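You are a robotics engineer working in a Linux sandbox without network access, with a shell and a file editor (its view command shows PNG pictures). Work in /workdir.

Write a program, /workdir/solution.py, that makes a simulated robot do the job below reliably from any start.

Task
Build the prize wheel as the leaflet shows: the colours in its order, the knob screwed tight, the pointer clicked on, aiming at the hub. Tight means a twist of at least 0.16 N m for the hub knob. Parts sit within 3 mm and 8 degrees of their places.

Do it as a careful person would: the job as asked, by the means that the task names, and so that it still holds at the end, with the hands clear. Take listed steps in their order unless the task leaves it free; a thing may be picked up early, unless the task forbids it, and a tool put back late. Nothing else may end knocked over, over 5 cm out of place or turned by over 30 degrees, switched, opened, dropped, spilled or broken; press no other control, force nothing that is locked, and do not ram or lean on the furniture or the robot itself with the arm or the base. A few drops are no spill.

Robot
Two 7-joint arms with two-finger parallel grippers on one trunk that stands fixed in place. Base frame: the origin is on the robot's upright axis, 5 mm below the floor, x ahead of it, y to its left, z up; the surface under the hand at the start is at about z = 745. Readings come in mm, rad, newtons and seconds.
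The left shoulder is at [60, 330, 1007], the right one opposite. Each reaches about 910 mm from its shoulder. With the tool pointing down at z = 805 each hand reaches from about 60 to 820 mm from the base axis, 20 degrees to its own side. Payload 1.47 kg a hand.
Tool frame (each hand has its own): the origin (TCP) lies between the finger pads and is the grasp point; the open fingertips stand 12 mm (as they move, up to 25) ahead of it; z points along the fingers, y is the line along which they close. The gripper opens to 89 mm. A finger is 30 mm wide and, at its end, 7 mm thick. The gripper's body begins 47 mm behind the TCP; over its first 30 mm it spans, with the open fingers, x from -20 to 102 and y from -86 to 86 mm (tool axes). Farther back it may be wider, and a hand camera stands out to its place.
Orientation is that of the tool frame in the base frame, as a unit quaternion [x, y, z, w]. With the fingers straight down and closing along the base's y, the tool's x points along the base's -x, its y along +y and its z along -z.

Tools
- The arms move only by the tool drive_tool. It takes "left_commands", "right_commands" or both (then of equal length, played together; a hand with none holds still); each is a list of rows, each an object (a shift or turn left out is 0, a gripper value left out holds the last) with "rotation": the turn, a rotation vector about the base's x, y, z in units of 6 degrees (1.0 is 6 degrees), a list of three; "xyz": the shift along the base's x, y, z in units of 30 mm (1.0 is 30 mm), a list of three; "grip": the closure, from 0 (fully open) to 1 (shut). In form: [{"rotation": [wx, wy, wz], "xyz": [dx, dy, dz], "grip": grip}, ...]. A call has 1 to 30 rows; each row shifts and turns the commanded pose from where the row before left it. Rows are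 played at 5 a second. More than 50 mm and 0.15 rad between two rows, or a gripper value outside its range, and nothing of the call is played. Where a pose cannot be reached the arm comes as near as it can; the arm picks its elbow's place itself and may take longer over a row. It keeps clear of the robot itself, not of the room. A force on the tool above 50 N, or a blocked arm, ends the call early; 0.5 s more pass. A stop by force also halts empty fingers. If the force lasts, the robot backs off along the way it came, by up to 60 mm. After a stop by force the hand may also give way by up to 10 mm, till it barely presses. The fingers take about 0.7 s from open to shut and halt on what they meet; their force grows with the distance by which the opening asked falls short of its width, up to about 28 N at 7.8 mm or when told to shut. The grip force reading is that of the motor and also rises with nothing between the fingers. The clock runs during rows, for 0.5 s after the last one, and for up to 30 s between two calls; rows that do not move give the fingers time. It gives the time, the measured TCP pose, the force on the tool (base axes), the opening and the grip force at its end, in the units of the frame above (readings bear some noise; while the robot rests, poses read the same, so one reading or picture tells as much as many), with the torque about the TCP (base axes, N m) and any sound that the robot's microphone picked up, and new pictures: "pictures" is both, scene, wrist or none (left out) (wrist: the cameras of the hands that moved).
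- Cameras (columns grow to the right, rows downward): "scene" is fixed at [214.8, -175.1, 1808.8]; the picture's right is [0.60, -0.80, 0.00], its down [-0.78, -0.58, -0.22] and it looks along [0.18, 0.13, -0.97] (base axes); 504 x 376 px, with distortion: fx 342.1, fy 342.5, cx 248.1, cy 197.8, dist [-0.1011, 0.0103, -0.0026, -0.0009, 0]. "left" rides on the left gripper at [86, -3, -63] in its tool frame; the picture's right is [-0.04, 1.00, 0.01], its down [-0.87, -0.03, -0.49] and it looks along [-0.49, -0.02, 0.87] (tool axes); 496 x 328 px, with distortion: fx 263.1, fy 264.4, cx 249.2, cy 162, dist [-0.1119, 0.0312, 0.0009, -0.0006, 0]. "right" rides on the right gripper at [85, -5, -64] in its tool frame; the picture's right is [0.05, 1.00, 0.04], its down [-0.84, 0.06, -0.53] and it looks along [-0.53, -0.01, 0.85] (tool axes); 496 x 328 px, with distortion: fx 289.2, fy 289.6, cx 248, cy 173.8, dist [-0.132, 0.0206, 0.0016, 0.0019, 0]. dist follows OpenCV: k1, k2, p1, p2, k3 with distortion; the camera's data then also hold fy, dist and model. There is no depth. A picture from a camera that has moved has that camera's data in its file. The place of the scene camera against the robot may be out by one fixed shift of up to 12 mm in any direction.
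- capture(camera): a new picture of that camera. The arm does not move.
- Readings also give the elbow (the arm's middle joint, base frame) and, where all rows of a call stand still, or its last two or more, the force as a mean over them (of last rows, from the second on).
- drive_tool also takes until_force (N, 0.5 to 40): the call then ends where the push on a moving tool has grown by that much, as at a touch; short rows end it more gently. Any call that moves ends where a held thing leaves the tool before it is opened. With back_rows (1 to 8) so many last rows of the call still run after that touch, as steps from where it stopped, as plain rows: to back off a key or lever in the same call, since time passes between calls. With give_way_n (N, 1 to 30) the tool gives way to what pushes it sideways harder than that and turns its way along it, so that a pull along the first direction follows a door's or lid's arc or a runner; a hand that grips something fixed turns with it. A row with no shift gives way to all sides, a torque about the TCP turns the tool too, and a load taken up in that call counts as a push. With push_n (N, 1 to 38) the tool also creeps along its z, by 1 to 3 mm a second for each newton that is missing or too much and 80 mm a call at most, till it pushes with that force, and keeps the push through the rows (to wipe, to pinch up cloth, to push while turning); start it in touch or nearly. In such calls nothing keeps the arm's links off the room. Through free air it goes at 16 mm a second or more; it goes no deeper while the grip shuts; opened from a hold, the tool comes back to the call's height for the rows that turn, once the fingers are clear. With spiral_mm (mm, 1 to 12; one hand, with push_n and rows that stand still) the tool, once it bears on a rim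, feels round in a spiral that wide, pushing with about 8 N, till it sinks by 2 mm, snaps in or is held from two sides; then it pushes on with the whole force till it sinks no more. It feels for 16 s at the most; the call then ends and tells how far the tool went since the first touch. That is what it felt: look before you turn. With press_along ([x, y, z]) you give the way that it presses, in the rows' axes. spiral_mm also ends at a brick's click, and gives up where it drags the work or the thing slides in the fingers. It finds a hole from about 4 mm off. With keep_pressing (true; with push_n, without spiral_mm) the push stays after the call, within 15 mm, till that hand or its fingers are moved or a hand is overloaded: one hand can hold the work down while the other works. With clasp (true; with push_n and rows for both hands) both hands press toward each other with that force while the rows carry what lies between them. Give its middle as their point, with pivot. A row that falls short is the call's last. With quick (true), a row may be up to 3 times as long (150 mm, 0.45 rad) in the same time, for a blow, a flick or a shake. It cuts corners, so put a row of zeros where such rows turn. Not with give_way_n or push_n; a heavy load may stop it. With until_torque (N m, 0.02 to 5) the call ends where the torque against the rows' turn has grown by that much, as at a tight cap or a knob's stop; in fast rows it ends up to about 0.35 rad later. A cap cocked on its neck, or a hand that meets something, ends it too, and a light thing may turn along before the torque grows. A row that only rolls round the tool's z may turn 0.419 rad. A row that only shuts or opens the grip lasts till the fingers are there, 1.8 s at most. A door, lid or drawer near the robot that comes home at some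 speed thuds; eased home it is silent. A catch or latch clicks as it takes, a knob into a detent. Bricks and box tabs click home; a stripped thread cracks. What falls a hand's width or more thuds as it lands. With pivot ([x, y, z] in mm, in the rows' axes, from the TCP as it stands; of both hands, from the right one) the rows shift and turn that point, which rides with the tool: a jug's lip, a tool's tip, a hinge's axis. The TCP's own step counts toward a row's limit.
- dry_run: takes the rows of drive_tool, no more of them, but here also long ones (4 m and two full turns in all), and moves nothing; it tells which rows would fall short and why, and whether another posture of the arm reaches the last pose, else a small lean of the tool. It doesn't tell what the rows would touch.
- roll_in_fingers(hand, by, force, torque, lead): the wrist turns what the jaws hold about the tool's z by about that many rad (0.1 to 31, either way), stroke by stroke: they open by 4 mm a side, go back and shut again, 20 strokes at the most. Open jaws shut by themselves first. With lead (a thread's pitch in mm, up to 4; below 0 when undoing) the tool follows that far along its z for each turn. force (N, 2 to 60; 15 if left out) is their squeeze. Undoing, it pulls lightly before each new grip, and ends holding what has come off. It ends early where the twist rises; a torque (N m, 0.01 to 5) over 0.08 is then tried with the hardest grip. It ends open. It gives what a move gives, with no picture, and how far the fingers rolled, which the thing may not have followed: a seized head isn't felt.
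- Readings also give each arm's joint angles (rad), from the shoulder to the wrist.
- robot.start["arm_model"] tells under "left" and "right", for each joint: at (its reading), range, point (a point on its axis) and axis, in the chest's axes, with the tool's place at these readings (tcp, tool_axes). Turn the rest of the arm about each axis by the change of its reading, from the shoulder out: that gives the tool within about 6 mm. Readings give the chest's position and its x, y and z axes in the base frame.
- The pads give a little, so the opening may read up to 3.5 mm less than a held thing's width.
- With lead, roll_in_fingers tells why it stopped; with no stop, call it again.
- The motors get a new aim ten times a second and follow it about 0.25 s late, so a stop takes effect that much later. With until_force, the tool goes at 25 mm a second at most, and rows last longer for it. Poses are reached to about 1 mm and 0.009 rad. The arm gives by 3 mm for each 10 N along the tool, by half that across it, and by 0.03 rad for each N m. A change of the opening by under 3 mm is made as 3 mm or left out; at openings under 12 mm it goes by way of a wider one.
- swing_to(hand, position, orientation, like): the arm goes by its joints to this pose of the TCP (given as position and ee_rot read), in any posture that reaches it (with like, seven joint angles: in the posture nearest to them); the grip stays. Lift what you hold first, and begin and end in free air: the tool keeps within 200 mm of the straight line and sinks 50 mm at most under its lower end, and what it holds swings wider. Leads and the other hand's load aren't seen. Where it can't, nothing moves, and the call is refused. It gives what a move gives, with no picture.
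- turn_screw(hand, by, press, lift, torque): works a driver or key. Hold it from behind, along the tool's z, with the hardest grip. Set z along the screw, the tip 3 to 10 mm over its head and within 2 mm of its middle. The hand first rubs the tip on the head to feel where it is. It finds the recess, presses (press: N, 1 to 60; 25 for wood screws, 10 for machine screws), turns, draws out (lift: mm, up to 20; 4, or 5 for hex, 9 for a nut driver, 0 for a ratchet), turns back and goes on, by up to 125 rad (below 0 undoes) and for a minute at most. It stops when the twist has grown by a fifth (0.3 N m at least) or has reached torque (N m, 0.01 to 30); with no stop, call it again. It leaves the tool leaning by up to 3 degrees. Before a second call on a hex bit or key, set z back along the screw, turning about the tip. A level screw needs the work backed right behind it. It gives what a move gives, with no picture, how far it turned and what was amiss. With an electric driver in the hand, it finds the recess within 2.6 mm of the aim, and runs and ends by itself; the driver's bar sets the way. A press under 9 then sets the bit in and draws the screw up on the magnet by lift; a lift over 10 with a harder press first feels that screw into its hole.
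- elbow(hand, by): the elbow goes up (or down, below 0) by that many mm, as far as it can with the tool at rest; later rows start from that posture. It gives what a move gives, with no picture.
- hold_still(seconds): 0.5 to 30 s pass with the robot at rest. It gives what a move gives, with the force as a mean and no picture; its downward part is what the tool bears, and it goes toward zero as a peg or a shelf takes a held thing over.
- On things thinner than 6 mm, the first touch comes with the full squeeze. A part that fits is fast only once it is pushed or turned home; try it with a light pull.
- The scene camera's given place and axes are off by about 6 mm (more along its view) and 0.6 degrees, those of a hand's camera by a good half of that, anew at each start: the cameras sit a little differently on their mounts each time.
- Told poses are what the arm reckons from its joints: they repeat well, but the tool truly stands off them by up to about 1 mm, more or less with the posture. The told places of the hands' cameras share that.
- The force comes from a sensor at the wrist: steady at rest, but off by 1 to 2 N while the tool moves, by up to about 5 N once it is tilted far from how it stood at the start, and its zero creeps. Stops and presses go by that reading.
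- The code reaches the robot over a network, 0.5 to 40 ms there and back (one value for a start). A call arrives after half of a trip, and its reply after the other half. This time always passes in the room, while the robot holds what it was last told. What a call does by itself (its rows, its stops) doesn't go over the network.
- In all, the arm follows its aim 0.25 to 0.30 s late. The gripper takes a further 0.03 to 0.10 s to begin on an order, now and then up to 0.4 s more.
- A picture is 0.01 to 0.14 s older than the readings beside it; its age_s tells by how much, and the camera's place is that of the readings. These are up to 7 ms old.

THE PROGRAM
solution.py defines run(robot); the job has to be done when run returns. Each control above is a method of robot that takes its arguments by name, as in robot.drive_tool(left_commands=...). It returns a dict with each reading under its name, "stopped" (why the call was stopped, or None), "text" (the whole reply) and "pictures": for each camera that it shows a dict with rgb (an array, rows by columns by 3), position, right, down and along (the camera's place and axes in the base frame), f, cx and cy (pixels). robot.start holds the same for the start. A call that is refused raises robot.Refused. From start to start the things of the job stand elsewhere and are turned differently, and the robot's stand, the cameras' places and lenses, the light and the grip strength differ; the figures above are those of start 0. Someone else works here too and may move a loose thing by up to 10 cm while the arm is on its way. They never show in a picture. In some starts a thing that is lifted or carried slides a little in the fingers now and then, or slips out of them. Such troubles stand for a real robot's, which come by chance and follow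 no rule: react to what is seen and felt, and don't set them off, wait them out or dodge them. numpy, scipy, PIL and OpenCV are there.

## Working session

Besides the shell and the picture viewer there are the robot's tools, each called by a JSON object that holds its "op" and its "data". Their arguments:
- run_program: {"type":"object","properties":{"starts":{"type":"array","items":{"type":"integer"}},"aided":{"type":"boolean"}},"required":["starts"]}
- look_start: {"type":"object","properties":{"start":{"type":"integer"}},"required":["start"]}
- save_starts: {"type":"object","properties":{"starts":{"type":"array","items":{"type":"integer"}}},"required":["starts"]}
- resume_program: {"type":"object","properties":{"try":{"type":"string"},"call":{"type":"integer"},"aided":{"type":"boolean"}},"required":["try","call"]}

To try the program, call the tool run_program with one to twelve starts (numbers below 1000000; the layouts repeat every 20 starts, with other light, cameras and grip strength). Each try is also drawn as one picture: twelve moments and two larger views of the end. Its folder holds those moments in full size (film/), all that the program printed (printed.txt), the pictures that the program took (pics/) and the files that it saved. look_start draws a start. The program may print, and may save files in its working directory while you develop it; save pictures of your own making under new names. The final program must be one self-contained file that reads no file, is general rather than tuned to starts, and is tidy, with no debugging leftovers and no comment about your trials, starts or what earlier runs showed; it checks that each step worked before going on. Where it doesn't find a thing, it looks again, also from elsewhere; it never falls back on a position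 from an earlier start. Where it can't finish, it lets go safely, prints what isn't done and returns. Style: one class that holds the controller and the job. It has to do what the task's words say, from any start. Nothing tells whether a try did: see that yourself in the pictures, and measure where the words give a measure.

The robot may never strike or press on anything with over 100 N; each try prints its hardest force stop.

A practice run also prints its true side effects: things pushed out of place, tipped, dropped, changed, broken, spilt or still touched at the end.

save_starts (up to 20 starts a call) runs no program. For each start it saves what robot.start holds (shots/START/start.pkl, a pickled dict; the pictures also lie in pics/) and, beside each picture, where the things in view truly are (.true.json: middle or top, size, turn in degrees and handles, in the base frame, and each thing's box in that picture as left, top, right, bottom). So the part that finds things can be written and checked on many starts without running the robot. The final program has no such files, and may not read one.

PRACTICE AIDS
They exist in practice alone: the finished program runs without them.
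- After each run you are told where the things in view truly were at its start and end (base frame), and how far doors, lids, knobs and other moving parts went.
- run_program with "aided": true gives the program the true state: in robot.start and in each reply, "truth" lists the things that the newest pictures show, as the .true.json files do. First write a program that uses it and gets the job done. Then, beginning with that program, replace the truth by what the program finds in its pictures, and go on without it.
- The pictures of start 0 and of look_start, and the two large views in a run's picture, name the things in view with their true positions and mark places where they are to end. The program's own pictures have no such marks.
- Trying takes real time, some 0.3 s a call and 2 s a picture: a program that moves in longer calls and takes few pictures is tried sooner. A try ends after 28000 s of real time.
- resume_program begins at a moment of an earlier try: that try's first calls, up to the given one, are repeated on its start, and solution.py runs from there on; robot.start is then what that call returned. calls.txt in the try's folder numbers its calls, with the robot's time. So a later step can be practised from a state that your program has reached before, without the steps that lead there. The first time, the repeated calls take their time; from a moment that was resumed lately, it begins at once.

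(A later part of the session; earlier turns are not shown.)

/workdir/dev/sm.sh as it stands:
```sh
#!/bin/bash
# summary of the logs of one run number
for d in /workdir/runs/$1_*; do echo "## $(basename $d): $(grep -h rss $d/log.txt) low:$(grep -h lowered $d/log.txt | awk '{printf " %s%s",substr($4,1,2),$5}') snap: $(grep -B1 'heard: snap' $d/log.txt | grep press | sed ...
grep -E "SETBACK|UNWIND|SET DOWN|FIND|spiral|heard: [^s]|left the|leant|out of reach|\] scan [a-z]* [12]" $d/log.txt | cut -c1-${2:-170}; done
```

```bash
cd /workdir && dev/sm.sh 022 150 | head -80
```

```text
## 022_start11: [484 960] rss 231 cpu 69 low: ri1.4 di0.2 kn8.3 pu0.7 re0.0 ye0.3 or0.3 gr3.2 gr0.1 bl0.4 po10.3 po1.9 snap: -5.3, 1.4, 14.4]  [-90.0, 30.0] [-90.0, 30.0]
[3 4]     elbow left {'hand': 'left', 'by': 200} [390.3, 439.6, 1022.6] F [-0.2, -0.2, 0.2] M 0.0 w 88.8 ['left hand out of reach, approached as far a
[6 8]     elbow right {'hand': 'right', 'by': 200} [390.0, -439.8, 1021.0] F [0.0, 0.0, -0.1] M 0.0 w 88.8 ['right hand out of reach, approached as fa
[149 380]     elbow right {'hand': 'right', 'by': 200} [391.0, -438.8, 1018.9] F [0.3, 0.2, 0.0] M 0.01 w 88.8 ['right hand out of reach, approached a
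[149 382] UNWIND right [2.89, -0.909, -2.145, 1.342, -0.764, 1.29, -0.63] [-0.082, -0.452, -0.197, 2.318, -0.093, 1.269, -1.628]
[186 443]     drive_tool right {} [512.4, -194.6, 881.8] F [0.1, 0.0, -0.2] M 0.01 w 0.0 ['stopped in row 6 (right hand): the held thing left the tool
[186 444] SETBACK the right hand was held up (stopped in row 6 (right hand): the held thing left the tool; the commanded pose is now the measured one)
[190 453] FIND WHEEL left
[232 532]     elbow right {'hand': 'right', 'by': 200} [390.0, -440.4, 1018.1] F [0.3, 0.1, -0.3] M 0.01 w 11.6 ['right hand out of reach, approached 
[232 534] UNWIND right [2.885, -0.782, -1.984, 1.681, -0.756, 1.204, -1.785] [0.047, -0.466, -0.312, 2.314, -0.138, 1.276, -1.59]
[261 575] SETBACK the fingers shut to 0.0 mm, which is not the orange
[265 584] FIND WHEEL left
[313 666] SETBACK the green did not sink into its pocket
[316 673] FIND WHEEL right
[319 676] SET DOWN right [513.8 -74.  748.4]
[343 721] SETBACK the right hand did not arrive (out of reach)
[346 729] FIND WHEEL right
[353 740] SET DOWN right [508.7 -61.8 748.4]
[374 783] SETBACK the right hand did not arrive (out of reach)
[377 791] FIND WHEEL right
[380 793] SET DOWN right [509.7 -62.5 748.4]
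[462 924]     drive_tool left {'push_n': 6, 'spiral_mm': 3, 'press_along': [-0.0, -0.0, -1.0]} [668.7, 68.6, 824.3] F [0.4, -0.8, 1.2] M -0.01 w 17.6 
## 022_start14: [406 783] rss 228 cpu 61 low: ri1.2 di0.1 kn10.9 kn8.2 pu1.7 re-0.2 ye0.4 or0.2 gr0.2 bl1.2 po13.1 po2.5 snap: -4.9, 3.3, 22.7]  [-93.0, 27.0] [-93.0, 27.0]
[3 4]     elbow left {'hand': 'left', 'by': 200} [390.0, 440.5, 1021.2] F [-0.1, 0.3, 0.0] M 0.01 w 88.8 ['left hand out of reach, approached as far a
[6 8]     elbow right {'hand': 'right', 'by': 200} [389.3, -439.7, 1021.9] F [0.1, -0.2, -0.1] M -0.01 w 88.8 ['right hand out of reach, approached as
[100 165]     elbow left {'hand': 'left', 'by': 200} [390.1, 439.8, 1018.9] F [0.2, -0.1, -1.6] M 0.0 w 30.8 ['left hand out of reach, approached as f
[100 166] UNWIND left [2.873, -0.7, -1.915, 1.833, -0.721, 1.152, -0.101] [0.18, -0.49, -0.415, 2.314, -0.197, 1.288, -1.531]
[141 219]     drive_tool left {'push_n': 6, 'spiral_mm': 3, 'press_along': [-0.0, -0.0, -1.0]} [458.2, -31.8, 849.7] F [6.1, -6.8, 3.0] M -0.01 w 28.4
[368 722]     drive_tool left {'push_n': 6, 'spiral_mm': 3, 'press_along': [-0.0, -0.0, -1.0]} [569.4, -38.3, 825.7] F [-0.4, -0.2, 1.6] M 0.01 w 18.0
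## 022_start15: [367 714] rss 228 cpu 56 low: ri0.3 di30.9 di-0.9 kn9.6 re0.2 ye0.1 pu0.2 or0.0 gr-0.1 bl-0.1 po9.6 po0.5 snap: -5.2, 2.7, 25.0]  [-76.0, -136.0] [-76.0, -136.0]
[3 4]     elbow left {'hand': 'left', 'by': 200} [390.0, 439.9, 1021.7] F [0.3, -0.2, 0.1] M 0.0 w 88.7 ['left hand out of reach, approached as far as
[6 8]     elbow right {'hand': 'right', 'by': 200} [390.2, -439.8, 1021.7] F [-0.1, 0.3, 0.2] M 0.0 w 88.7 ['right hand out of reach, approached as fa
[103 168]     drive_tool left {'push_n': 6, 'spiral_mm': 3, 'press_along': [-0.0, -0.0, -1.0]} [450.4, 156.9, 818.5] F [2.2, -0.4, -2.4] M 0.0 w 30.4 
[212 472]     drive_tool right {} [416.0, -54.5, 885.0] F [-0.6, -0.7, -0.3] M -0.01 w 0.0 ['heard: thud', 'stopped in row 6 (right hand): the held th
[212 474] SETBACK the right hand was held up (stopped in row 6 (right hand): the held thing left the tool; the commanded pose is now the measured one)
[216 483] FIND WHEEL left
[343 678]     drive_tool left {'push_n': 6, 'spiral_mm': 3, 'press_along': [-0.0, -0.0, -1.0]} [559.8, 185.5, 826.7] F [-0.3, -0.2, 1.2] M 0.0 w 17.7 
## 022_start16: [388 775] rss 228 cpu 55 low: ri1.4 di-0.0 kn10.5 re0.5 pu0.3 bl0.7 or-0.1 gr0.1 ye1.0 po10.2 po1.0 snap: -7.2, 3.1, 24.4]  [-62.0, -2.0] [-62.0, -2.0]
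[3 4]     elbow left {'hand': 'left', 'by': 200} [390.4, 440.0, 1022.5] F [0.2, 0.2, -0.2] M 0.0 w 88.8 ['left hand out of reach, approached as far as
[6 8]     elbow right {'hand': 'right', 'by': 200} [389.9, -440.0, 1021.6] F [0.1, -0.4, 0.2] M 0.01 w 88.8 ['right hand out of reach, approached as f
[357 730]     drive_tool left {'push_n': 6, 'spiral_mm': 3, 'press_along': [-0.0, -0.0, -1.0]} [652.0, 93.5, 827.6] F [-0.2, -0.1, 1.7] M 0.0 w 19.1 [
## 022_start17: [410 823] rss 227 cpu 57 low: ri41.6 ri-0.1 di29.1 di-0.0 kn8.7 re0.6 pu0.5 bl0.3 or0.3 gr0.3 ye0.1 po1.2 snap: -3.1, 2.7, 13.4]  [-67.0, -67.0] [-67.0, -67.0]
[3 4]     elbow left {'hand': 'left', 'by': 200} [389.3, 440.2, 1022.0] F [0.1, 0.0, 0.1] M 0.0 w 88.8 ['left hand out of reach, approached as far as 
[6 8]     elbow right {'hand': 'right', 'by': 200} [390.2, -439.2, 1021.2] F [-0.1, 0.0, -0.2] M 0.0 w 88.8 ['right hand out of reach, approached as f
[77 133]     drive_tool left {'push_n': 6, 'spiral_mm': 3, 'press_along': [-0.0, -0.0, -1.0]} [377.7, -3.1, 791.6] F [-2.8, 1.6, 10.2] M 0.01 w 30.7 [
[110 193]     drive_tool left {'push_n': 6, 'spiral_mm': 3, 'press_along': [-0.0, -0.0, -1.0]} [375.8, -1.5, 814.3] F [3.8, -6.9, 4.4] M 0.0 w 29.1 ['
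[187 481]     elbow right {'hand': 'right', 'by': 200} [390.3, -439.6, 1017.7] F [-0.4, 0.4, -0.1] M 0.0 w 88.8 ['right hand out of reach, approached 
[187 482] UNWIND right [2.88, -0.468, -1.993, 1.979, -0.499, 1.019, 0.185] [0.248, -0.503, -0.469, 2.313, -0.225, 1.293, -1.504]
[353 730] SET DOWN right [370.4 134.3 748.3]
## 022_start19: [393 759] rss 229 cpu 56 low: ri1.1 di32.4 di-0.1 kn10.7 bl0.5 pu0.3 ye0.2 or0.2 gr0.5 re0.2 po10.1 po1.3 snap: -2.8, 3.3, 18.0]  [-105.0, 15.0] [-105.0, 15.0]
[3 4]     elbow left {'hand': 'left', 'by': 200} [390.3, 439.3, 1021.8] F [0.4, 0.1, 0.0] M 0.0 w 88.7 ['left hand out of reach, approached as far as 
[6 8]     elbow right {'hand': 'right', 'by': 200} [389.8, -439.5, 1022.3] F [0.1, -0.1, -0.1] M -0.01 w 88.7 ['right hand out of reach, approached as
[104 169]     drive_tool left {'push_n': 6, 'spiral_mm': 3, 'press_along': [-0.0, -0.0, -1.0]} [559.5, 41.9, 811.0] F [0.1, 0.1, -1.9] M -0.01 w 33.3 
[274 561]     drive_tool right {} [441.8, -162.2, 879.2] F [0.4, 0.1, 0.3] M 0.0 w 0.0 ['stopped in row 4 (right hand): the held thing left the tool; 
[274 563] SETBACK the right hand was held up (stopped in row 4 (right hand): the held thing left the tool; the commanded pose is now the measured one)
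[278 571] FIND WHEEL left
[294 603]     drive_tool right {} [526.4, 81.9, 878.6] F [0.2, -0.1, 0.3] M 0.0 w 12.2 ['right hand out of reach, approached as far as the arm can: ro
[296 611] UNWIND right [3.061, -1.29, -1.578, 1.375, -1.288, 1.621, -1.538] [-0.023, -0.457, -0.248, 2.339, -0.12, 1.248, -1.604]
[368 720]     drive_tool left {'push_n': 6, 'spiral_mm': 3, 'press_along': [-0.0, -0.0, -1.0]} [670.8, 11.7, 818.1] F [0.7, 0.9, 0.5] M 0.01 w 18.4 ['
## 022_start2: [418 814] rss 227 cpu 64 low: ri1.0 di34.1 di-0.3 kn8.5 pu0.2 re-0.1 bl0.6 or0.5 gr0.6 ye2.9 po12.6 po2.6 snap: -5.9, 3.4, 20.6]  [-84.0, 156.0] [-84.0, 156.0]
[4 8]     elbow left {'hand': 'left', 'by': 200} [391.3, 441.3, 1023.1] F [0.3, 0.1, 0.4] M 0.01 w 88.8 ['left hand out of reach, approached as far as
[7 12]     elbow right {'hand': 'right', 'by': 200} [389.9, -439.2, 1021.2] F [-0.1, -0.1, -0.3] M 0.0 w 88.8 ['right hand out of reach, approached as
[101 178]     drive_tool left {'push_n': 6, 'spiral_mm': 3, 'press_along': [-0.0, -0.0, -1.0]} [495.9, -8.2, 826.6] F [0.1, 0.1, -2.0] M 0.0 w 33.2 ['
[298 609]     elbow right {'hand': 'right', 'by': 200} [391.5, -438.5, 1024.9] F [-0.2, 0.2, -0.8] M -0.02 w 12.8 ['right hand out of reach, approache
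[298 611] UNWIND right [2.864, -1.023, -1.641, 1.752, -1.042, 1.414, -1.574] [0.157, -0.483, -0.389, 2.295, -0.185, 1.302, -1.538]
[357 712] SET DOWN right [521.7 124.8 756.3]
[391 776]     drive_tool left {'push_n': 6, 'spiral_mm': 3, 'press_along': [-0.0, -0.0, -1.0]} [617.7, 4.3, 837.1] F [0.2, -0.9, 2.2] M -0.01 w 19.2 [
## 022_start4: [364 711] rss 228 cpu 54 low: ri1.1 di29.4 di13.6 di0.1 kn7.6 bl1.8 pu0.6 ye-0.4 or0.4 gr0.3 re1.6 po10.1 po1.8 snap: -2.7, 1.0, 25.1]  [-102.0, -42.0] [-102.0, -42.0]
[3 4]     elbow left {'hand': 'left', 'by': 200} [390.1, 440.4, 1021.6] F [0.2, -0.2, 0.2] M 0.0 w 88.9 ['left hand out of reach, approached as far as
[6 8]     elbow right {'hand': 'right', 'by': 200} [390.2, -440.5, 1021.9] F [-0.2, 0.2, 0.1] M 0.0 w 88.9 ['right hand out of reach, approached as fa
[106 168]     drive_tool left {'push_n': 6, 'spiral_mm': 3, 'press_along': [-0.0, -0.0, -1.0]} [525.3, 136.2, 836.0] F [1.5, -0.6, -1.7] M 0.0 w 29.9 
[108 175]     drive_tool left {'push_n': 6, 'spiral_mm': 3, 'press_along': [-0.0, -0.0, -1.0]} [523.1, 138.3, 820.4] F [0.6, -0.2, 0.5] M -0.01 w 29.9
[339 675]     drive_tool left {'push_n': 6, 'spiral_mm': 3, 'press_along': [-0.0, -0.0, -1.0]} [626.3, 116.2, 828.1] F [0.1, 0.3, 1.1] M -0.01 w 16.7 
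```

```bash
cd /workdir && awk -F'[] []' '$2>=245 && $2<=415' runs/022_start11/log.txt | cut -c1-290
```

```text
[250 554] seat yellow f33 d [ 0.6  0.2 -0.8  0.4 -0.9  0.2] | wedge 0.85 n269 [ 0.2  0.5 -0.1  0.1  0.9] | stand 0.71 n169 [ 0.5  0.9 -0.3 -0.2  0. ] | disc 0.82 n1016 [ 0.5  0.9  1.  -0.1  0.2]
[250 554] seat yellow f34 d [ 0.7  0.  -0.6  0.3 -0.8  0.2] | wedge 0.85 n270 [ 0.2  0.5 -0.2  0.1  0.8] | stand 0.71 n169 [ 0.5  1.2 -0.3 -0.3  0. ] | disc 0.82 n1017 [ 0.5  0.9  0.9 -0.1  0.2]
[250 554] == install orange
[252 556]     drive_tool right {'until_force': 8} [596.0, -312.2, 868.7] F [0.6, 0.1, -0.1] M 0.0 w 88.8 []
[255 561]     drive_tool right {'until_force': 8} [576.6, -308.0, 828.6] F [0.9, 0.2, 0.4] M 0.0 w 88.8 []
[256 564] loose orange f35 0.73 tilt 0 [ 1.1  1.4  0.8 -0.7  0. ]
[256 564] take orange lean 0 yaw -233 w 11.8
[258 568]     drive_tool right {'until_force': 8} [606.7, -326.8, 802.9] F [0.6, 0.3, 0.3] M 0.01 w 25.6 []
[260 572]     drive_tool right {'until_force': 4} [607.3, -327.1, 776.4] F [0.7, 0.2, -0.2] M 0.01 w 25.6 []
[261 575] SETBACK the fingers shut to 0.0 mm, which is not the orange
[263 576]     drive_tool right {'until_force': 15} [607.5, -326.4, 846.8] F [0.5, 0.1, -0.2] M 0.0 w 12.0 []
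[265 580]     drive_tool left {'until_force': 15} [389.8, 440.1, 1089.1] F [-0.3, -0.6, 0.4] M -0.01 w 88.8 []
[265 584] FIND WHEEL left
[268 591] seat orange f36 d [-0.1 -0.  -0.   0.  -0.   0.4] | stand 0.81 n71 [ 0.   1.2 -0.5  0.2  0. ] | disc 0.83 n666 [ 0.7  0.2  1.  -0.   0.2]
[268 591] seat orange f37 d [-0.1 -0.1 -0.   0.  -0.   0.1] | stand 0.82 n71 [ 0.1  0.4 -0.5  0.7  0. ] | disc 0.84 n666 [0.7 0.1 1.1 0.  0.2]
[271 596]     drive_tool right {'until_force': 8} [595.6, -315.7, 862.4] F [0.5, 0.4, 0.3] M 0.01 w 88.8 []
[274 600]     drive_tool right {'until_force': 8} [672.8, -369.1, 821.7] F [0.6, 0.3, 0.0] M 0.01 w 88.8 []
[275 603] loose orange f38 0.88 tilt 0 [ 0.5  0.7  0.6 -0.6  0. ]
[275 603] take orange lean 0 yaw -130 w 11.8
[277 606]     drive_tool right {'until_force': 8} [697.8, -365.6, 803.4] F [0.8, -0.1, -0.1] M 0.02 w 25.6 []
[279 610]     drive_tool right {'until_force': 4} [698.0, -365.4, 776.4] F [0.3, 0.2, 0.0] M 0.0 w 25.6 []
[281 613]     drive_tool right {'until_force': 8} [697.8, -365.1, 788.1] F [0.5, -0.1, -0.4] M 0.01 w 11.6 []
[283 619]     drive_tool right {'until_force': 8} [487.2, 68.2, 870.5] F [0.6, 0.1, -0.1] M 0.01 w 11.6 []
[284 621] held orange f39 d [-0.2 -0.1 -0.1 -0.   0.   0. ] | wedge 0.81 n135 [ 0.7 -0.   0.6 -0.4  0.1] | stand 0.00 n0 [ 0.2  0.5 -0.5  0.7  0. ] | disc 0.78 n556 [ 0.4  0.3  1.1 -0.   0.2]
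[286 622] held orange f40 d [ 0.2  0.3 -0.2  0.2 -0.  -0. ] | wedge 0.79 n136 [ 0.1 -0.3  0.5 -0.4  0.1] | stand 0.00 n0 [-0.1  0.6 -0.5  0.6  0. ] | disc 0.74 n387 [ 0.1  0.2  1.4 -0.   0.2]
[288 623]     drive_tool right {'until_force': 4} [486.7, 68.5, 820.8] F [0.3, 0.3, -0.7] M 0.02 w 11.6 []
[288 625] lowered orange 0.3
[294 632] seat orange f41 d [ 0.5  0.7 -1.1  0.1 -0.5  0.4] | wedge 0.82 n260 [ 0.3  0.1 -0.2  0.3  0.4] | stand 0.78 n84 [ 1.   0.6 -0.5  0.7  0. ] | disc 0.82 n1240 [ 0.6  0.8  1.1 -0.2  0.2]
[294 632] seat orange f42 d [ 0.1 -0.  -0.9  0.  -0.4  0.5] | wedge 0.81 n261 [ 0.3  0.1 -0.2  0.3  0.3] | stand 0.78 n84 [ 1.   1.  -0.5  0.5  0. ] | disc 0.82 n1239 [ 0.6  0.8  1.  -0.2  0.2]
[294 632] == install green
[296 634]     drive_tool right {'until_force': 8} [532.2, -120.2, 869.1] F [0.3, 0.1, 0.4] M 0.0 w 88.8 []
[299 638]     drive_tool right {'until_force': 8} [527.0, -98.2, 828.7] F [0.1, -0.1, 0.5] M 0.01 w 88.8 []
[300 641] loose green f43 0.80 tilt 0 [ 1.   0.3  0.1 -0.   0. ]
[300 641] take green lean 0 yaw -270 w 11.8
[302 644]     drive_tool right {'until_force': 8} [513.3, -124.9, 810.4] F [0.1, -0.2, 0.1] M 0.01 w 25.6 []
[304 648]     drive_tool right {'until_force': 4} [513.3, -124.4, 784.8] F [0.2, 0.0, 0.3] M 0.01 w 25.6 []
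[306 651]     drive_tool right {'until_force': 8} [513.0, -124.7, 797.3] F [0.2, 0.0, -0.4] M 0.0 w 11.6 []
[309 661]     drive_tool right {'until_force': 8} [522.9, 132.5, 870.1] F [0.2, 0.1, -0.2] M 0.01 w 11.6 []
[310 662] held green f44 d [-0.2 -0.3 -0.3  0.  -0.2  0.4] | wedge 0.80 n125 [ 0.5 -0.4  0.4 -0.7  0.2] | stand 0.00 n0 [ 0.1  1.1 -0.5  0.4  0. ] | disc 0.79 n523 [ 0.1  1.3  1.1 -0.2  0.2]
[312 664] held green f45 d [ 0.4  0.2 -0.2  0.   0.2 -0.3] | wedge 0.75 n126 [ 0.3  0.2 -0.4  0.  -0.6] | stand 0.00 n0 [-0.4  1.4 -0.5  0.2  0. ] | disc 0.79 n439 [ 0.1  1.5  1.2 -0.1  0.2]
[313 664]     drive_tool right {'until_force': 4} [523.8, 132.8, 823.4] F [0.5, -0.1, 0.0] M 0.01 w 11.6 ['stopped in row 5 (right hand): FORCE t']
[313 666] lowered green 3.2
[313 666] SETBACK the green did not sink into its pocket
[314 666]     drive_tool right {'until_force': 15} [523.8, 133.3, 893.2] F [0.4, -0.1, 0.0] M 0.01 w 11.6 []
[316 670]     drive_tool left {'until_force': 15} [389.5, 439.7, 1089.0] F [-0.2, -0.9, 0.3] M -0.01 w 88.8 []
[316 673] FIND WHEEL right
[319 676] seat green f46 d [-0.1 -0.2 -0.   0.   0.  -0.4] | stand 0.02 n35 [ 0.5 -0.3 -0.5 -0.4  0. ] | disc 0.65 n733 [0.5 1.2 1.3 0.6 0.2]
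[319 676] seat green f47 d [-0.1 -0.1 -0.   0.   0.  -0.2] | stand 0.02 n33 [-0.1  0.8 -0.5 -0.8  0. ] | disc 0.65 n734 [0.4 1.3 1.4 0.6 0.2]
[319 676] SET DOWN right [513.8 -74.  748.4]
[322 684]     drive_tool right {'until_force': 8} [513.2, -74.3, 796.9] F [0.3, 0.0, 0.2] M 0.01 w 11.6 []
[323 688]     drive_tool right {'until_force': 4} [513.1, -73.7, 784.9] F [0.4, 0.2, 0.3] M 0.01 w 11.6 ['stopped in row 7 (right hand): FORCE t']
[327 693]     drive_tool right {'until_force': 8} [522.9, -63.6, 871.4] F [0.4, -0.1, 0.5] M 0.01 w 88.8 []
[330 700]     drive_tool right {'until_force': 8} [507.2, -67.4, 830.3] F [0.1, 0.2, 0.8] M 0.01 w 88.8 []
[331 702] loose green f48 0.83 tilt 0 [0.7 0.5 0.7 0.2 0. ]
[331 702] take green lean 0 yaw -165 w 11.8
[333 705]     drive_tool right {'until_force': 8} [513.2, -73.7, 811.3] F [0.6, 0.2, 0.8] M 0.01 w 26.0 []
[337 710]     drive_tool right {'until_force': 4} [513.6, -73.2, 785.8] F [0.1, 0.0, 0.8] M 0.01 w 26.0 []
[339 713]     drive_tool right {'until_force': 8} [514.6, -73.2, 797.9] F [0.4, -0.1, 0.0] M 0.01 w 11.6 []
[341 719]     drive_tool right {'until_force': 8} [631.3, 69.2, 870.1] F [0.4, 0.3, 0.3] M 0.01 w 11.6 []
[342 720] held green f49 d [-0.5  0.2  0.   0.  -0.3  0.9] | wedge 0.84 n139 [-0.7  0.6  0.2 -0.2  0.3] | stand 0.00 n0 [-0.1  1.1 -0.5 -0.6  0. ] | disc 0.65 n448 [0.7 1.3 1.  0.3 0.2]
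[343 721] SETBACK the right hand did not arrive (out of reach)
[344 721]     drive_tool right {'until_force': 15} [631.7, 68.7, 905.2] F [0.0, -0.2, 0.4] M 0.01 w 11.6 []
[346 726]     drive_tool left {'until_force': 15} [389.7, 439.7, 1089.0] F [-0.1, -1.0, 0.4] M -0.01 w 88.8 []
[346 729] FIND WHEEL right
[349 732] seat green f50 d [ 0.5  0.3  0.  -0.  -0.   0.9] | stand 0.06 n48 [ 3.4  2.3 -0.5  0.3  0. ] | disc 0.42 n740 [0.7 3.7 1.  3.2 0.2]
[351 735] seat green f51 d [-0.3 -0.1 -0.   0.   0.  -0.1] | stand 0.34 n75 [-3.   1.8 -0.5 -0.7  0. ] | disc 0.49 n1408 [-0.3  1.   1.   0.1  0.2]
[353 740] seat green f52 d [ 0.2  0.3 -0.  -0.   0.   0.4] | stand 0.49 n136 [-0.1  1.1 -0.5 -0.2  0. ] | disc 0.46 n1998 [ 0.1  1.   1.1 -0.3  0.2]
[353 740] SET DOWN right [508.7 -61.8 748.4]
[355 743]     drive_tool right {'until_force': 8} [508.3, -62.4, 798.3] F [0.1, -0.1, 0.2] M 0.01 w 11.6 []
[356 748]     drive_tool right {'until_force': 4} [509.0, -62.3, 786.0] F [0.0, -0.3, 0.8] M 0.0 w 11.6 ['stopped in row 7 (right hand): FORCE t']
[360 753]     drive_tool right {'until_force': 8} [525.1, -64.5, 871.7] F [0.0, -0.2, 0.8] M 0.02 w 88.8 []
[363 760]     drive_tool right {'until_force': 8} [517.1, -78.7, 831.0] F [-0.2, 0.0, 0.6] M 0.02 w 88.8 []
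[364 762] loose green f53 0.90 tilt 0 [ 1.6  1.   0.9 -0.4  0. ]
[364 762] take green lean 0 yaw -88 w 11.8
[366 766]     drive_tool right {'until_force': 8} [509.1, -61.6, 811.7] F [0.0, 0.2, 0.5] M 0.02 w 25.6 []
[368 770]     drive_tool right {'until_force': 4} [508.6, -61.2, 786.0] F [-0.2, 0.2, 0.7] M 0.02 w 25.6 []
[370 773]     drive_tool right {'until_force': 8} [508.7, -61.6, 798.1] F [0.1, 0.1, -0.1] M 0.01 w 11.6 []
[372 780]     drive_tool right {'until_force': 8} [632.2, 67.9, 870.1] F [0.1, 0.1, 0.4] M 0.02 w 11.6 []
[373 781] held green f54 d [-0.4 -0.1  0.2  0.  -0.  -0.2] | wedge 0.74 n134 [-0.1  0.6 -0.1 -0.1  0.1] | stand 0.83 n114 [ 0.2  1.7 -0.5  0.1  0. ] | disc 0.69 n553 [ 0.4  0.5  1.1 -0.2  0.2]
[374 783] SETBACK the right hand did not arrive (out of reach)
[375 783]     drive_tool right {'until_force': 15} [632.1, 68.5, 905.1] F [0.0, 0.0, 0.3] M 0.01 w 11.6 []
[377 787]     drive_tool left {'until_force': 15} [389.5, 439.7, 1088.8] F [0.0, -0.8, 0.6] M -0.01 w 88.8 []
[377 791] FIND WHEEL right
[380 793] seat green f55 d [ 0.4 -0.5 -0.  -0.   0.  -0.9] | stand 0.73 n63 [ 1.   2.5 -0.5 -0.2  0. ] | disc 0.72 n739 [0.8 0.6 1.3 0.  0.2]
[380 793] seat green f56 d [ 0.7 -0.   0.  -0.   0.  -0. ] | stand 0.74 n63 [ 0.9  1.  -0.5  0.7  0. ] | disc 0.73 n743 [0.7 0.4 1.6 0.1 0.2]
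[380 793] SET DOWN right [509.7 -62.5 748.4]
[382 799]     drive_tool right {'until_force': 8} [509.7, -62.5, 799.1] F [0.2, 0.0, 0.3] M 0.02 w 11.6 []
[383 803]     drive_tool right {'until_force': 4} [510.0, -62.4, 786.0] F [0.1, -0.1, 0.7] M 0.01 w 11.6 ['stopped in row 7 (right hand): FORCE t']
[387 808]     drive_tool right {'until_force': 8} [528.9, -62.0, 871.6] F [-0.4, -0.2, 0.6] M 0.01 w 88.8 []
[390 815]     drive_tool right {'until_force': 8} [509.0, -66.8, 830.6] F [0.0, -0.1, 0.5] M 0.02 w 88.8 []
[391 818] loose green f57 0.80 tilt 0 [0.9 0.5 1.  0.1 0. ]
[391 818] take green lean 0 yaw -162 w 11.8
[393 821]     drive_tool right {'until_force': 8} [509.9, -63.2, 812.1] F [0.1, 0.2, 0.6] M 0.01 w 25.6 []
[395 823]     drive_tool right {'until_force': 4} [510.8, -62.9, 786.4] F [-0.1, 0.0, 0.5] M 0.01 w 25.6 []
[397 826]     drive_tool right {'until_force': 8} [510.8, -63.3, 798.2] F [0.1, 0.4, 0.1] M 0.01 w 11.6 []
[399 830]     drive_tool right {'until_force': 8} [523.2, 131.0, 871.5] F [0.1, 0.0, -0.2] M 0.02 w 11.6 []
[400 832] held green f58 d [0.  0.2 0.3 0.1 0.6 0.1] | wedge 0.78 n145 [-0.4 -0.4  1.  -0.6  0.6] | stand 0.00 n0 [ 0.2  0.8 -0.5  0.8  0. ] | disc 0.81 n365 [0.3 0.7 1.1 0.2 0.2]
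[402 833] held green f59 d [ 0.1 -0.  -0.1 -0.1  0.   0. ] | wedge 0.85 n126 [ 1.1 -0.5  0.3 -0.4  0.1] | stand 0.00 n0 [-0.2  1.  -0.5  0.7  0. ] | disc 0.83 n363 [0.  0.5 0.8 0.3 0.2]
[405 835]     drive_tool right {'until_force': 4} [522.5, 131.4, 820.6] F [0.1, 0.2, 1.2] M 0.02 w 11.6 ['stopped in row 5 (right hand): FORCE t']
[405 837] lowered green 0.1
[411 844] seat green f60 d [-0.1  0.7 -0.1 -0.6  2.3  2. ] | wedge 0.61 n266 [ 1.3  0.9 -0.1  2.3  2.5] | stand 0.66 n124 [ 0.   0.2 -0.5 -0.6  0. ] | disc 0.80 n1341 [0.1 0.7 1.  0.2 0.2]
[411 844] seat green f61 d [-0.5  0.6 -0.7 -0.  -0.2 -0.4] | wedge 0.79 n263 [-0.2  0.5 -0.2 -0.2  0.1] | stand 0.66 n124 [ 0.   0.4 -0.4 -0.8  0. ] | disc 0.80 n1347 [0.1 0.6 1.  0.2 0.2]
[411 844] == install blue
[413 846]     drive_tool right {'until_force': 8} [443.8, -97.1, 869.8] F [-0.1, 0.4, 0.6] M 0.02 w 88.8 []
```

```bash
cd /workdir && cat src/30_fit.py src/40_spot.py; cat dev/resume.py dev/e8.py dev/ed.py; sed -n 341,346p runs/022_start11/calls.txt | cut -c1-400
```

```text
    # ------------------------------------------------------------------ fitting edges

    @staticmethod
    def make_shape(solids, rims=(), gap=2.0):
        """Points along a part's edges with the faces that meet there, and its solids' planes."""
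        rows, planes = [], []

        def add_edge(start, end, face, other_face, sharp):
            count = max(1, round(norm(end - start) / gap))
            for share in (np.arange(count) + 0.5) / count:
                rows.append(np.r_[start + share * (end - start), (end - start) / count, face, other_face, sharp])

        for corners in solids:
            hull = ConvexHull(corners)
            planes.append(np.unique(hull.equations.round(6), axis=0))
            for facet, neighbours in enumerate(hull.neighbors):
                for corner, neighbour in enumerate(neighbours):
                    face, other_face = hull.equations[[facet, neighbour], :3]
                    if neighbour > facet and face @ other_face < 1 - 1e-6:
                        ends = corners[np.delete(hull.simplices[facet], corner)]
                        add_edge(*ends, face, other_face, face @ other_face < 0.85)
        for rim in rims:
            for start, end in zip(rim, np.roll(rim, -1, 0)):
                add_edge(start, end, *[np.sign(start[2]) * UP] * 2, True)
        rows, corners = np.array(rows), np.concatenate(solids)
        return Record(at=rows[:, :3], along=rows[:, 3:6], face=rows[:, 6:9], other_face=rows[:, 9:12],
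                      sharp=rows[:, 12] > 0, planes=planes, corners=corners, radius=norm(corners[:, :2], axis=1).max())

    @staticmethod
    def hidden(planes, points, eye, grow=-0.15):
        """Which points are hidden from the eye by convex solids."""
        covered = np.zeros(len(points), bool)
        for solid in planes:
            here = points @ solid[:, :3].T + solid[:, 3] - grow
            change = here - (solid[:, :3] @ eye + solid[:, 3] - grow)
            share = here / np.where(abs(change) < 1e-9, 1e-9, change)
            entry = np.where(change >= 0, share, 0).max(1, initial=0)
            covered |= entry < np.where(change < 0, share, 1).min(1, initial=1)
        return covered

    def visible_edges(self, body, view, others):
        """The indices of a body's edge points that a view shows."""
        shape, pose, eye = self.shapes[body.kind], place_of(body, view), self.eye(view)[:3, 3]
        toward = carry(inv(pose), eye) / self.size - shape.at
        front, other_front = (shape.face * toward).sum(1) > 0, (shape.other_face * toward).sum(1) > 0
        index = np.flatnonzero((front ^ other_front) | (front & shape.sharp))
        pixels = self.project(view, carry(pose, self.size * shape.at[index]))
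        index = index[self.in_frame(view, pixels) & (sample(view.free, pixels[None])[0] > 0)]
        for other in others:
            back = inv(place_of(other, view))
            points = carry(back @ pose, self.size * shape.at[index]) / self.size
            index = index[~self.hidden(self.shapes[other.kind].planes, points, carry(back, eye) / self.size)]
        return index

    def measure_edges(self, body, view, index, reach):
        """Seeks the picture's edge across each edge point, up to reach pixels away.

        For a wedge, edges that border on its own colour go first: the pocket's lie close beside them.
        """
        shape, seen = self.shapes[body.kind], inv(self.eye(view)) @ place_of(body, view)
        points = carry(seen, self.size * shape.at[index])
        pixels = self.lens(view, points)
        slopes = np.stack([(self.lens(view, points + 0.01 * axis) - pixels) / 0.01 for axis in np.eye(3)], -1)
        along = np.einsum("nij,nj->ni", slopes, shape.along[index] @ seen[:3, :3].T)
        length = norm(along, axis=1) + 1e-9
        along /= length[:, None]
        across = along[:, ::-1] * (1, -1)
        steps = np.arange(-reach - 2, reach + 2.1, 0.5)
        line = pixels[:, None] + steps[:, None] * across[:, None]
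        profile = sum(sample(view.smooth, line + shift * along[:, None]) for shift in (-1.5, 0, 1.5)) / 3
        slope = norm(profile[:, 4:-2] - profile[:, 2:-4], axis=2)
        before, middle, after, steps = slope[:, :-2], slope[:, 1:-1], slope[:, 2:], steps[4:-4]
        appeal = ((middle >= before) & (middle > after)) * np.sqrt(middle) * np.exp(-(steps / reach) ** 2)
        if body.kind == "wedge":
            face = sample(view.smooth, self.lens(view, carry(seen, self.size * WEDGE_FACE))[None])[0]
            gap = norm((tint_of(profile) - tint_of(np.median(face, axis=0))) / (0.2, 0.2, 0.4), axis=2)
            appeal *= 0.1 + np.exp(-0.5 * np.minimum(gap[:, :-8], gap[:, 8:]) ** 2)
        best = np.arange(len(index)), appeal.argmax(1)
        before, middle, after = before[best], middle[best], after[best]
        strength = np.clip((middle - 2.5) / 5, 0, 1) * (appeal[best] > 0)
        offset = steps[best[1]] + 0.25 * (before - after) / np.minimum(before - 2 * middle + after, -1e-6)
        return Record(points=points, pull=np.einsum("ni,nij->nj", across, slopes), strength=strength,
                      offset=np.where(strength > 0, offset, 0), share=np.minimum(length / 3, 1))

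    def fit(self, bodies, views, reach=8.0, behind=(), calibrate=False):
        """Moves the bodies until their edges lie on those of the pictures, and rates each from 0 to 1.

        The unknowns are the camera's error, the kit's size, each view's shift and each body's pose.
        """
        hand, size, first = views[0].hand, self.size, 7 + 3 * len(views)
        slack = np.r_[np.r_[CAMERA_SLACK, self.size_slack] * (1 if calibrate else 1e-5),
                      [ARM_SLACK] * 3 * len(views), np.concatenate([body.slack for body in bodies])]
        shown = {}
        for turn, reach in enumerate(np.r_[np.geomspace(reach, 2, 3 + int(4 * np.log2(reach / 2))), 2]):
            off_guess = np.r_[steps_of(self.camera_error[hand]) * calibrate, self.size - size, np.zeros(3 * len(views)),
                              np.concatenate([steps_between(body.guess, body.pose) for body in bodies])]
            normal, pull = np.diag(slack ** -2), -off_guess / slack ** 2
            for b, body in enumerate(bodies):
                matched = body.seen = 0
                for v, view in enumerate(views):
                    if turn % 3 == 0:
                        shown[b, v] = self.visible_edges(body, view, [*bodies, *behind])
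                    if len(shown[b, v]) < 4:
                        continue
                    edges = self.measure_edges(body, view, shown[b, v], reach)
                    axes = (inv(view.tool if body.held else np.eye(4)) @ self.eye(view))[:3, :3]
                    arms = self.shapes[body.kind].at[shown[b, v]] @ body.pose[:3, :3].T
                    push = edges.pull @ axes.T
                    rows = np.zeros((len(arms), len(slack)))
                    rows[:, :7] = np.c_[-edges.pull, np.cross(edges.pull, edges.points), (push * arms).sum(1)]
                    rows[:, 7 + 3 * v:10 + 3 * v] = push * (not body.held)
                    rows[:, first + 6 * b:first + 6 * b + 6] = np.c_[push, self.size * np.cross(arms, push)]
                    weight = edges.share * edges.strength / (1 + (edges.offset / (0.35 * reach)) ** 2)
                    weight *= min(1, 150 / edges.share.sum()) / EDGE_SLACK ** 2
                    normal += rows.T @ (rows * weight[:, None])
                    pull += rows.T @ (weight * edges.offset)
                    matched += edges.share @ (edges.strength * np.exp(-0.5 * edges.offset ** 2))
                    body.seen += edges.share.sum()
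                body.score = matched / (body.seen + 3)
            change = np.linalg.solve(normal, pull)
            if calibrate:
                self.camera_error[hand] = self.camera_error[hand] @ frame(change[:3], change[3:6])
                self.size += change[6]
            for body, step in zip(bodies, change[first:].reshape(-1, 6)):
                body.pose = nudged(body.pose, step[:3], step[3:])
        return bodies[0]

    # ------------------------------------------------------------------ spotting parts

    def ground_map(self, view, height):
        """A view flattened on a level plane, with its edges as complex numbers of doubled direction."""
        eye = self.eye(view)
        middle = eye[:2, 3] + eye[:2, 2] * (height - eye[2, 3]) / eye[2, 2]
        span = np.arange(-1, 1, MAP_PITCH / np.clip(1.1 * (eye[2, 3] - height), 240, 390))
        xs, ys = middle[:, None] + MAP_PITCH * (np.arange(len(span)) - len(span) / 2)
        image, valid = self.flatten(view, frame(height * UP), xs, ys)
        soft = cv2.GaussianBlur(image, (0, 0), 0.8).astype(np.uint8)
        dx, dy = (cv2.Sobel(soft, cv2.CV_32F, *order) for order in ((1, 0), (0, 1)))
        doubled = ((dx + 1j * dy) ** 2).sum(-1)
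        strength = np.clip(np.sqrt(abs(doubled)) / 50, 0, 1) * (cv2.Canny(soft, 14, 22, L2gradient=True) > 0)
        strength *= cv2.erode(valid.astype(np.uint8), np.ones((3, 3), np.uint8))
        at = np.dstack([*np.meshgrid(xs, ys), np.full(valid.shape, height)]).astype(np.float32)
        return Record(at=at, rgb=soft, valid=valid, edges=strength * doubled / (abs(doubled) + 1e-6),
                      eye=eye[:3, 3], light=np.percentile(view.rgb.max(2), 70), matches={})

    def match_outline(self, ground, kind):
        """For each cell, how well the part's outline fits there, at which turn, and the tint of its core."""
        shape, (core_y, core_radius) = self.shapes[kind], CORE[kind]
        low = shape.sharp & (abs(shape.along[:, 2]) < 0.01) & (shape.at[:, 2] < BASE_TOP)
        points = (shape.at[low, :2] @ (1, 1j) - 1j * core_y) * self.size / MAP_PITCH
        normals = shape.along[low, :2] @ (1j, -1)
        blur, half = 1.0 + 0.035 * abs(points).mean(), int(abs(points).max()) + 2
        field = cv2.GaussianBlur(np.dstack([ground.edges.real, ground.edges.imag]).astype(np.float32), (0, 0), blur)
        field *= 3.2 * blur / np.maximum(1, 3.2 * blur * norm(field, axis=2, keepdims=True))
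        field = cv2.copyMakeBorder(field, half, half, half, half, cv2.BORDER_CONSTANT)
        best, best_turn = np.zeros((2, *ground.valid.shape), np.float32)
        for turn in np.arange(0, PERIOD.get(kind, 2 * np.pi), 3 * blur / half):
            cells = points * np.exp(1j * turn) + (half + 0.5) * (1 + 1j)
            stencil = np.zeros((2 * half + 1, 2 * half + 1), np.complex64)
            np.add.at(stencil, (cells.imag.astype(int), cells.real.astype(int)),
                      (normals * np.exp(1j * turn)) ** 2 / abs(normals) / abs(normals).sum())
            score = cv2.matchTemplate(field, np.dstack([stencil.real, stencil.imag]), cv2.TM_CCORR)
            best_turn[score > best] = turn
            best = np.maximum(best, score)
        core = cv2.medianBlur(ground.rgb, 2 * round(core_radius / MAP_PITCH) + 1)
        return best * ground.valid, best_turn, tint_of(core, ground.light)

    def tint_gap(self, tint, name):
        return norm((tint - self.tints[name]) / TINTS[name][1], axis=-1)

    def core_of(self, name, pose):
        return carry(pose, self.size * np.array([0, CORE[kind_of(name)][0], CORE_HEIGHT]))

    def corners_of(self, name, pose):
        return carry(pose, self.size * self.shapes[kind_of(name)].corners)

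    def spot(self, name, grounds):
        """Places where the maps show the part, the likeliest first, but for those of its lookalikes."""
        kind, found = kind_of(name), []
        for ground in grounds:
            if (kind, self.size) not in ground.matches:
                ground.matches = {(kind, self.size): self.match_outline(ground, kind)}
            outline, turns, tints = ground.matches[kind, self.size]
            score = outline - 0.025 * self.tint_gap(tints, name) ** 2
            for cell in map(tuple, peaks(score, 0.25, 21)):
                at, tint = ground.at[cell].astype(float), tints[cell].astype(float)
                if self.leaflet is None or not self.hidden(self.leaflet.planes, at[None], ground.eye)[0]:
                    pose = frame(at, turns[cell] * UP) @ frame(-self.core_of(name, np.eye(4)))
                    found.append(Record(at=at, pose=pose, score=score[cell], tint=tint, eye=ground.eye))
        for other in {"wedge": COLOURS, "ring": ["disc"]}.get(kind, []):
            if other != name and other in self.poses:
                found = [seen for seen in found if norm((seen.at - self.core_of(other, self.poses[other]))[:2]) > 32]
        return self.distinct(found)

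    @staticmethod
    def distinct(sightings):
        kept = []
        for seen in sorted(sightings, key=lambda seen: -seen.score):
            if all(norm((seen.at - other.at)[:2]) > 32 for other in kept):
                kept.append(seen)
        return kept


def resumed(robot,d,name):
    j=Dev(robot); S=pickle.load(open(f'/workdir/runs/{d}/dump.pkl','rb'))
    st=pickle.loads(S[2][name] if name else S[3]); st.pop('calls'); st.pop('aim'); j.__dict__.update(st); j.note_built(j.built.pop())
    return j

def run(robot):
    j=resumed(robot,'020_start4','pointer'); j.clicked=True
    j.leads['pointer']=[j.core_of('pointer',j.seats('pointer')[0])]
    try:
        j.install('pointer')
        j.unwind('left'); j.now=robot.drive_tool(left_commands=[{'grip':1}])
        try: j.robot.swing_to(hand='left',position=j.now['left_position'],orientation=j.now['left_ee_rot'],like=[-2.5, 0.65, 2.4, 2.3, -0.45, 1.4, -1.3])
        except robot.Refused as e: print(e)
    finally: j.dump()
def sub(path,*pairs):
    p='/workdir/'+(path if '/' in path else [('src/'+f) for f in __import__('os').listdir('/workdir/src') if f.startswith(path)][0]); s=open(p).read()
    for a,b in zip(pairs[::2],pairs[1::2]):
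        assert s.count(a)==1,(s.count(a),a)
        s=s.replace(a,b)
    open(p,'w').write(s)
def method(path,name,text):
    import re,os
    p='/workdir/src/'+[f for f in os.listdir('/workdir/src') if f.startswith(path)][0]; s=open(p).read()
    m=re.search(r'^    def %s\(.*?(?=^    def |^    @|^    # ---|\Z)'%name,s,re.S|re.M); assert m,name
    open(p,'w').write(s[:m.start()]+(text.strip('\n')+'\n\n' if text.strip() else '')+s[m.end():])
341 719.8 s drive_tool
342 719.8 s capture
343 721.4 s drive_tool
344 725.0 s drive_tool
345 725.7 s drive_tool
346 729.3 s drive_tool
```

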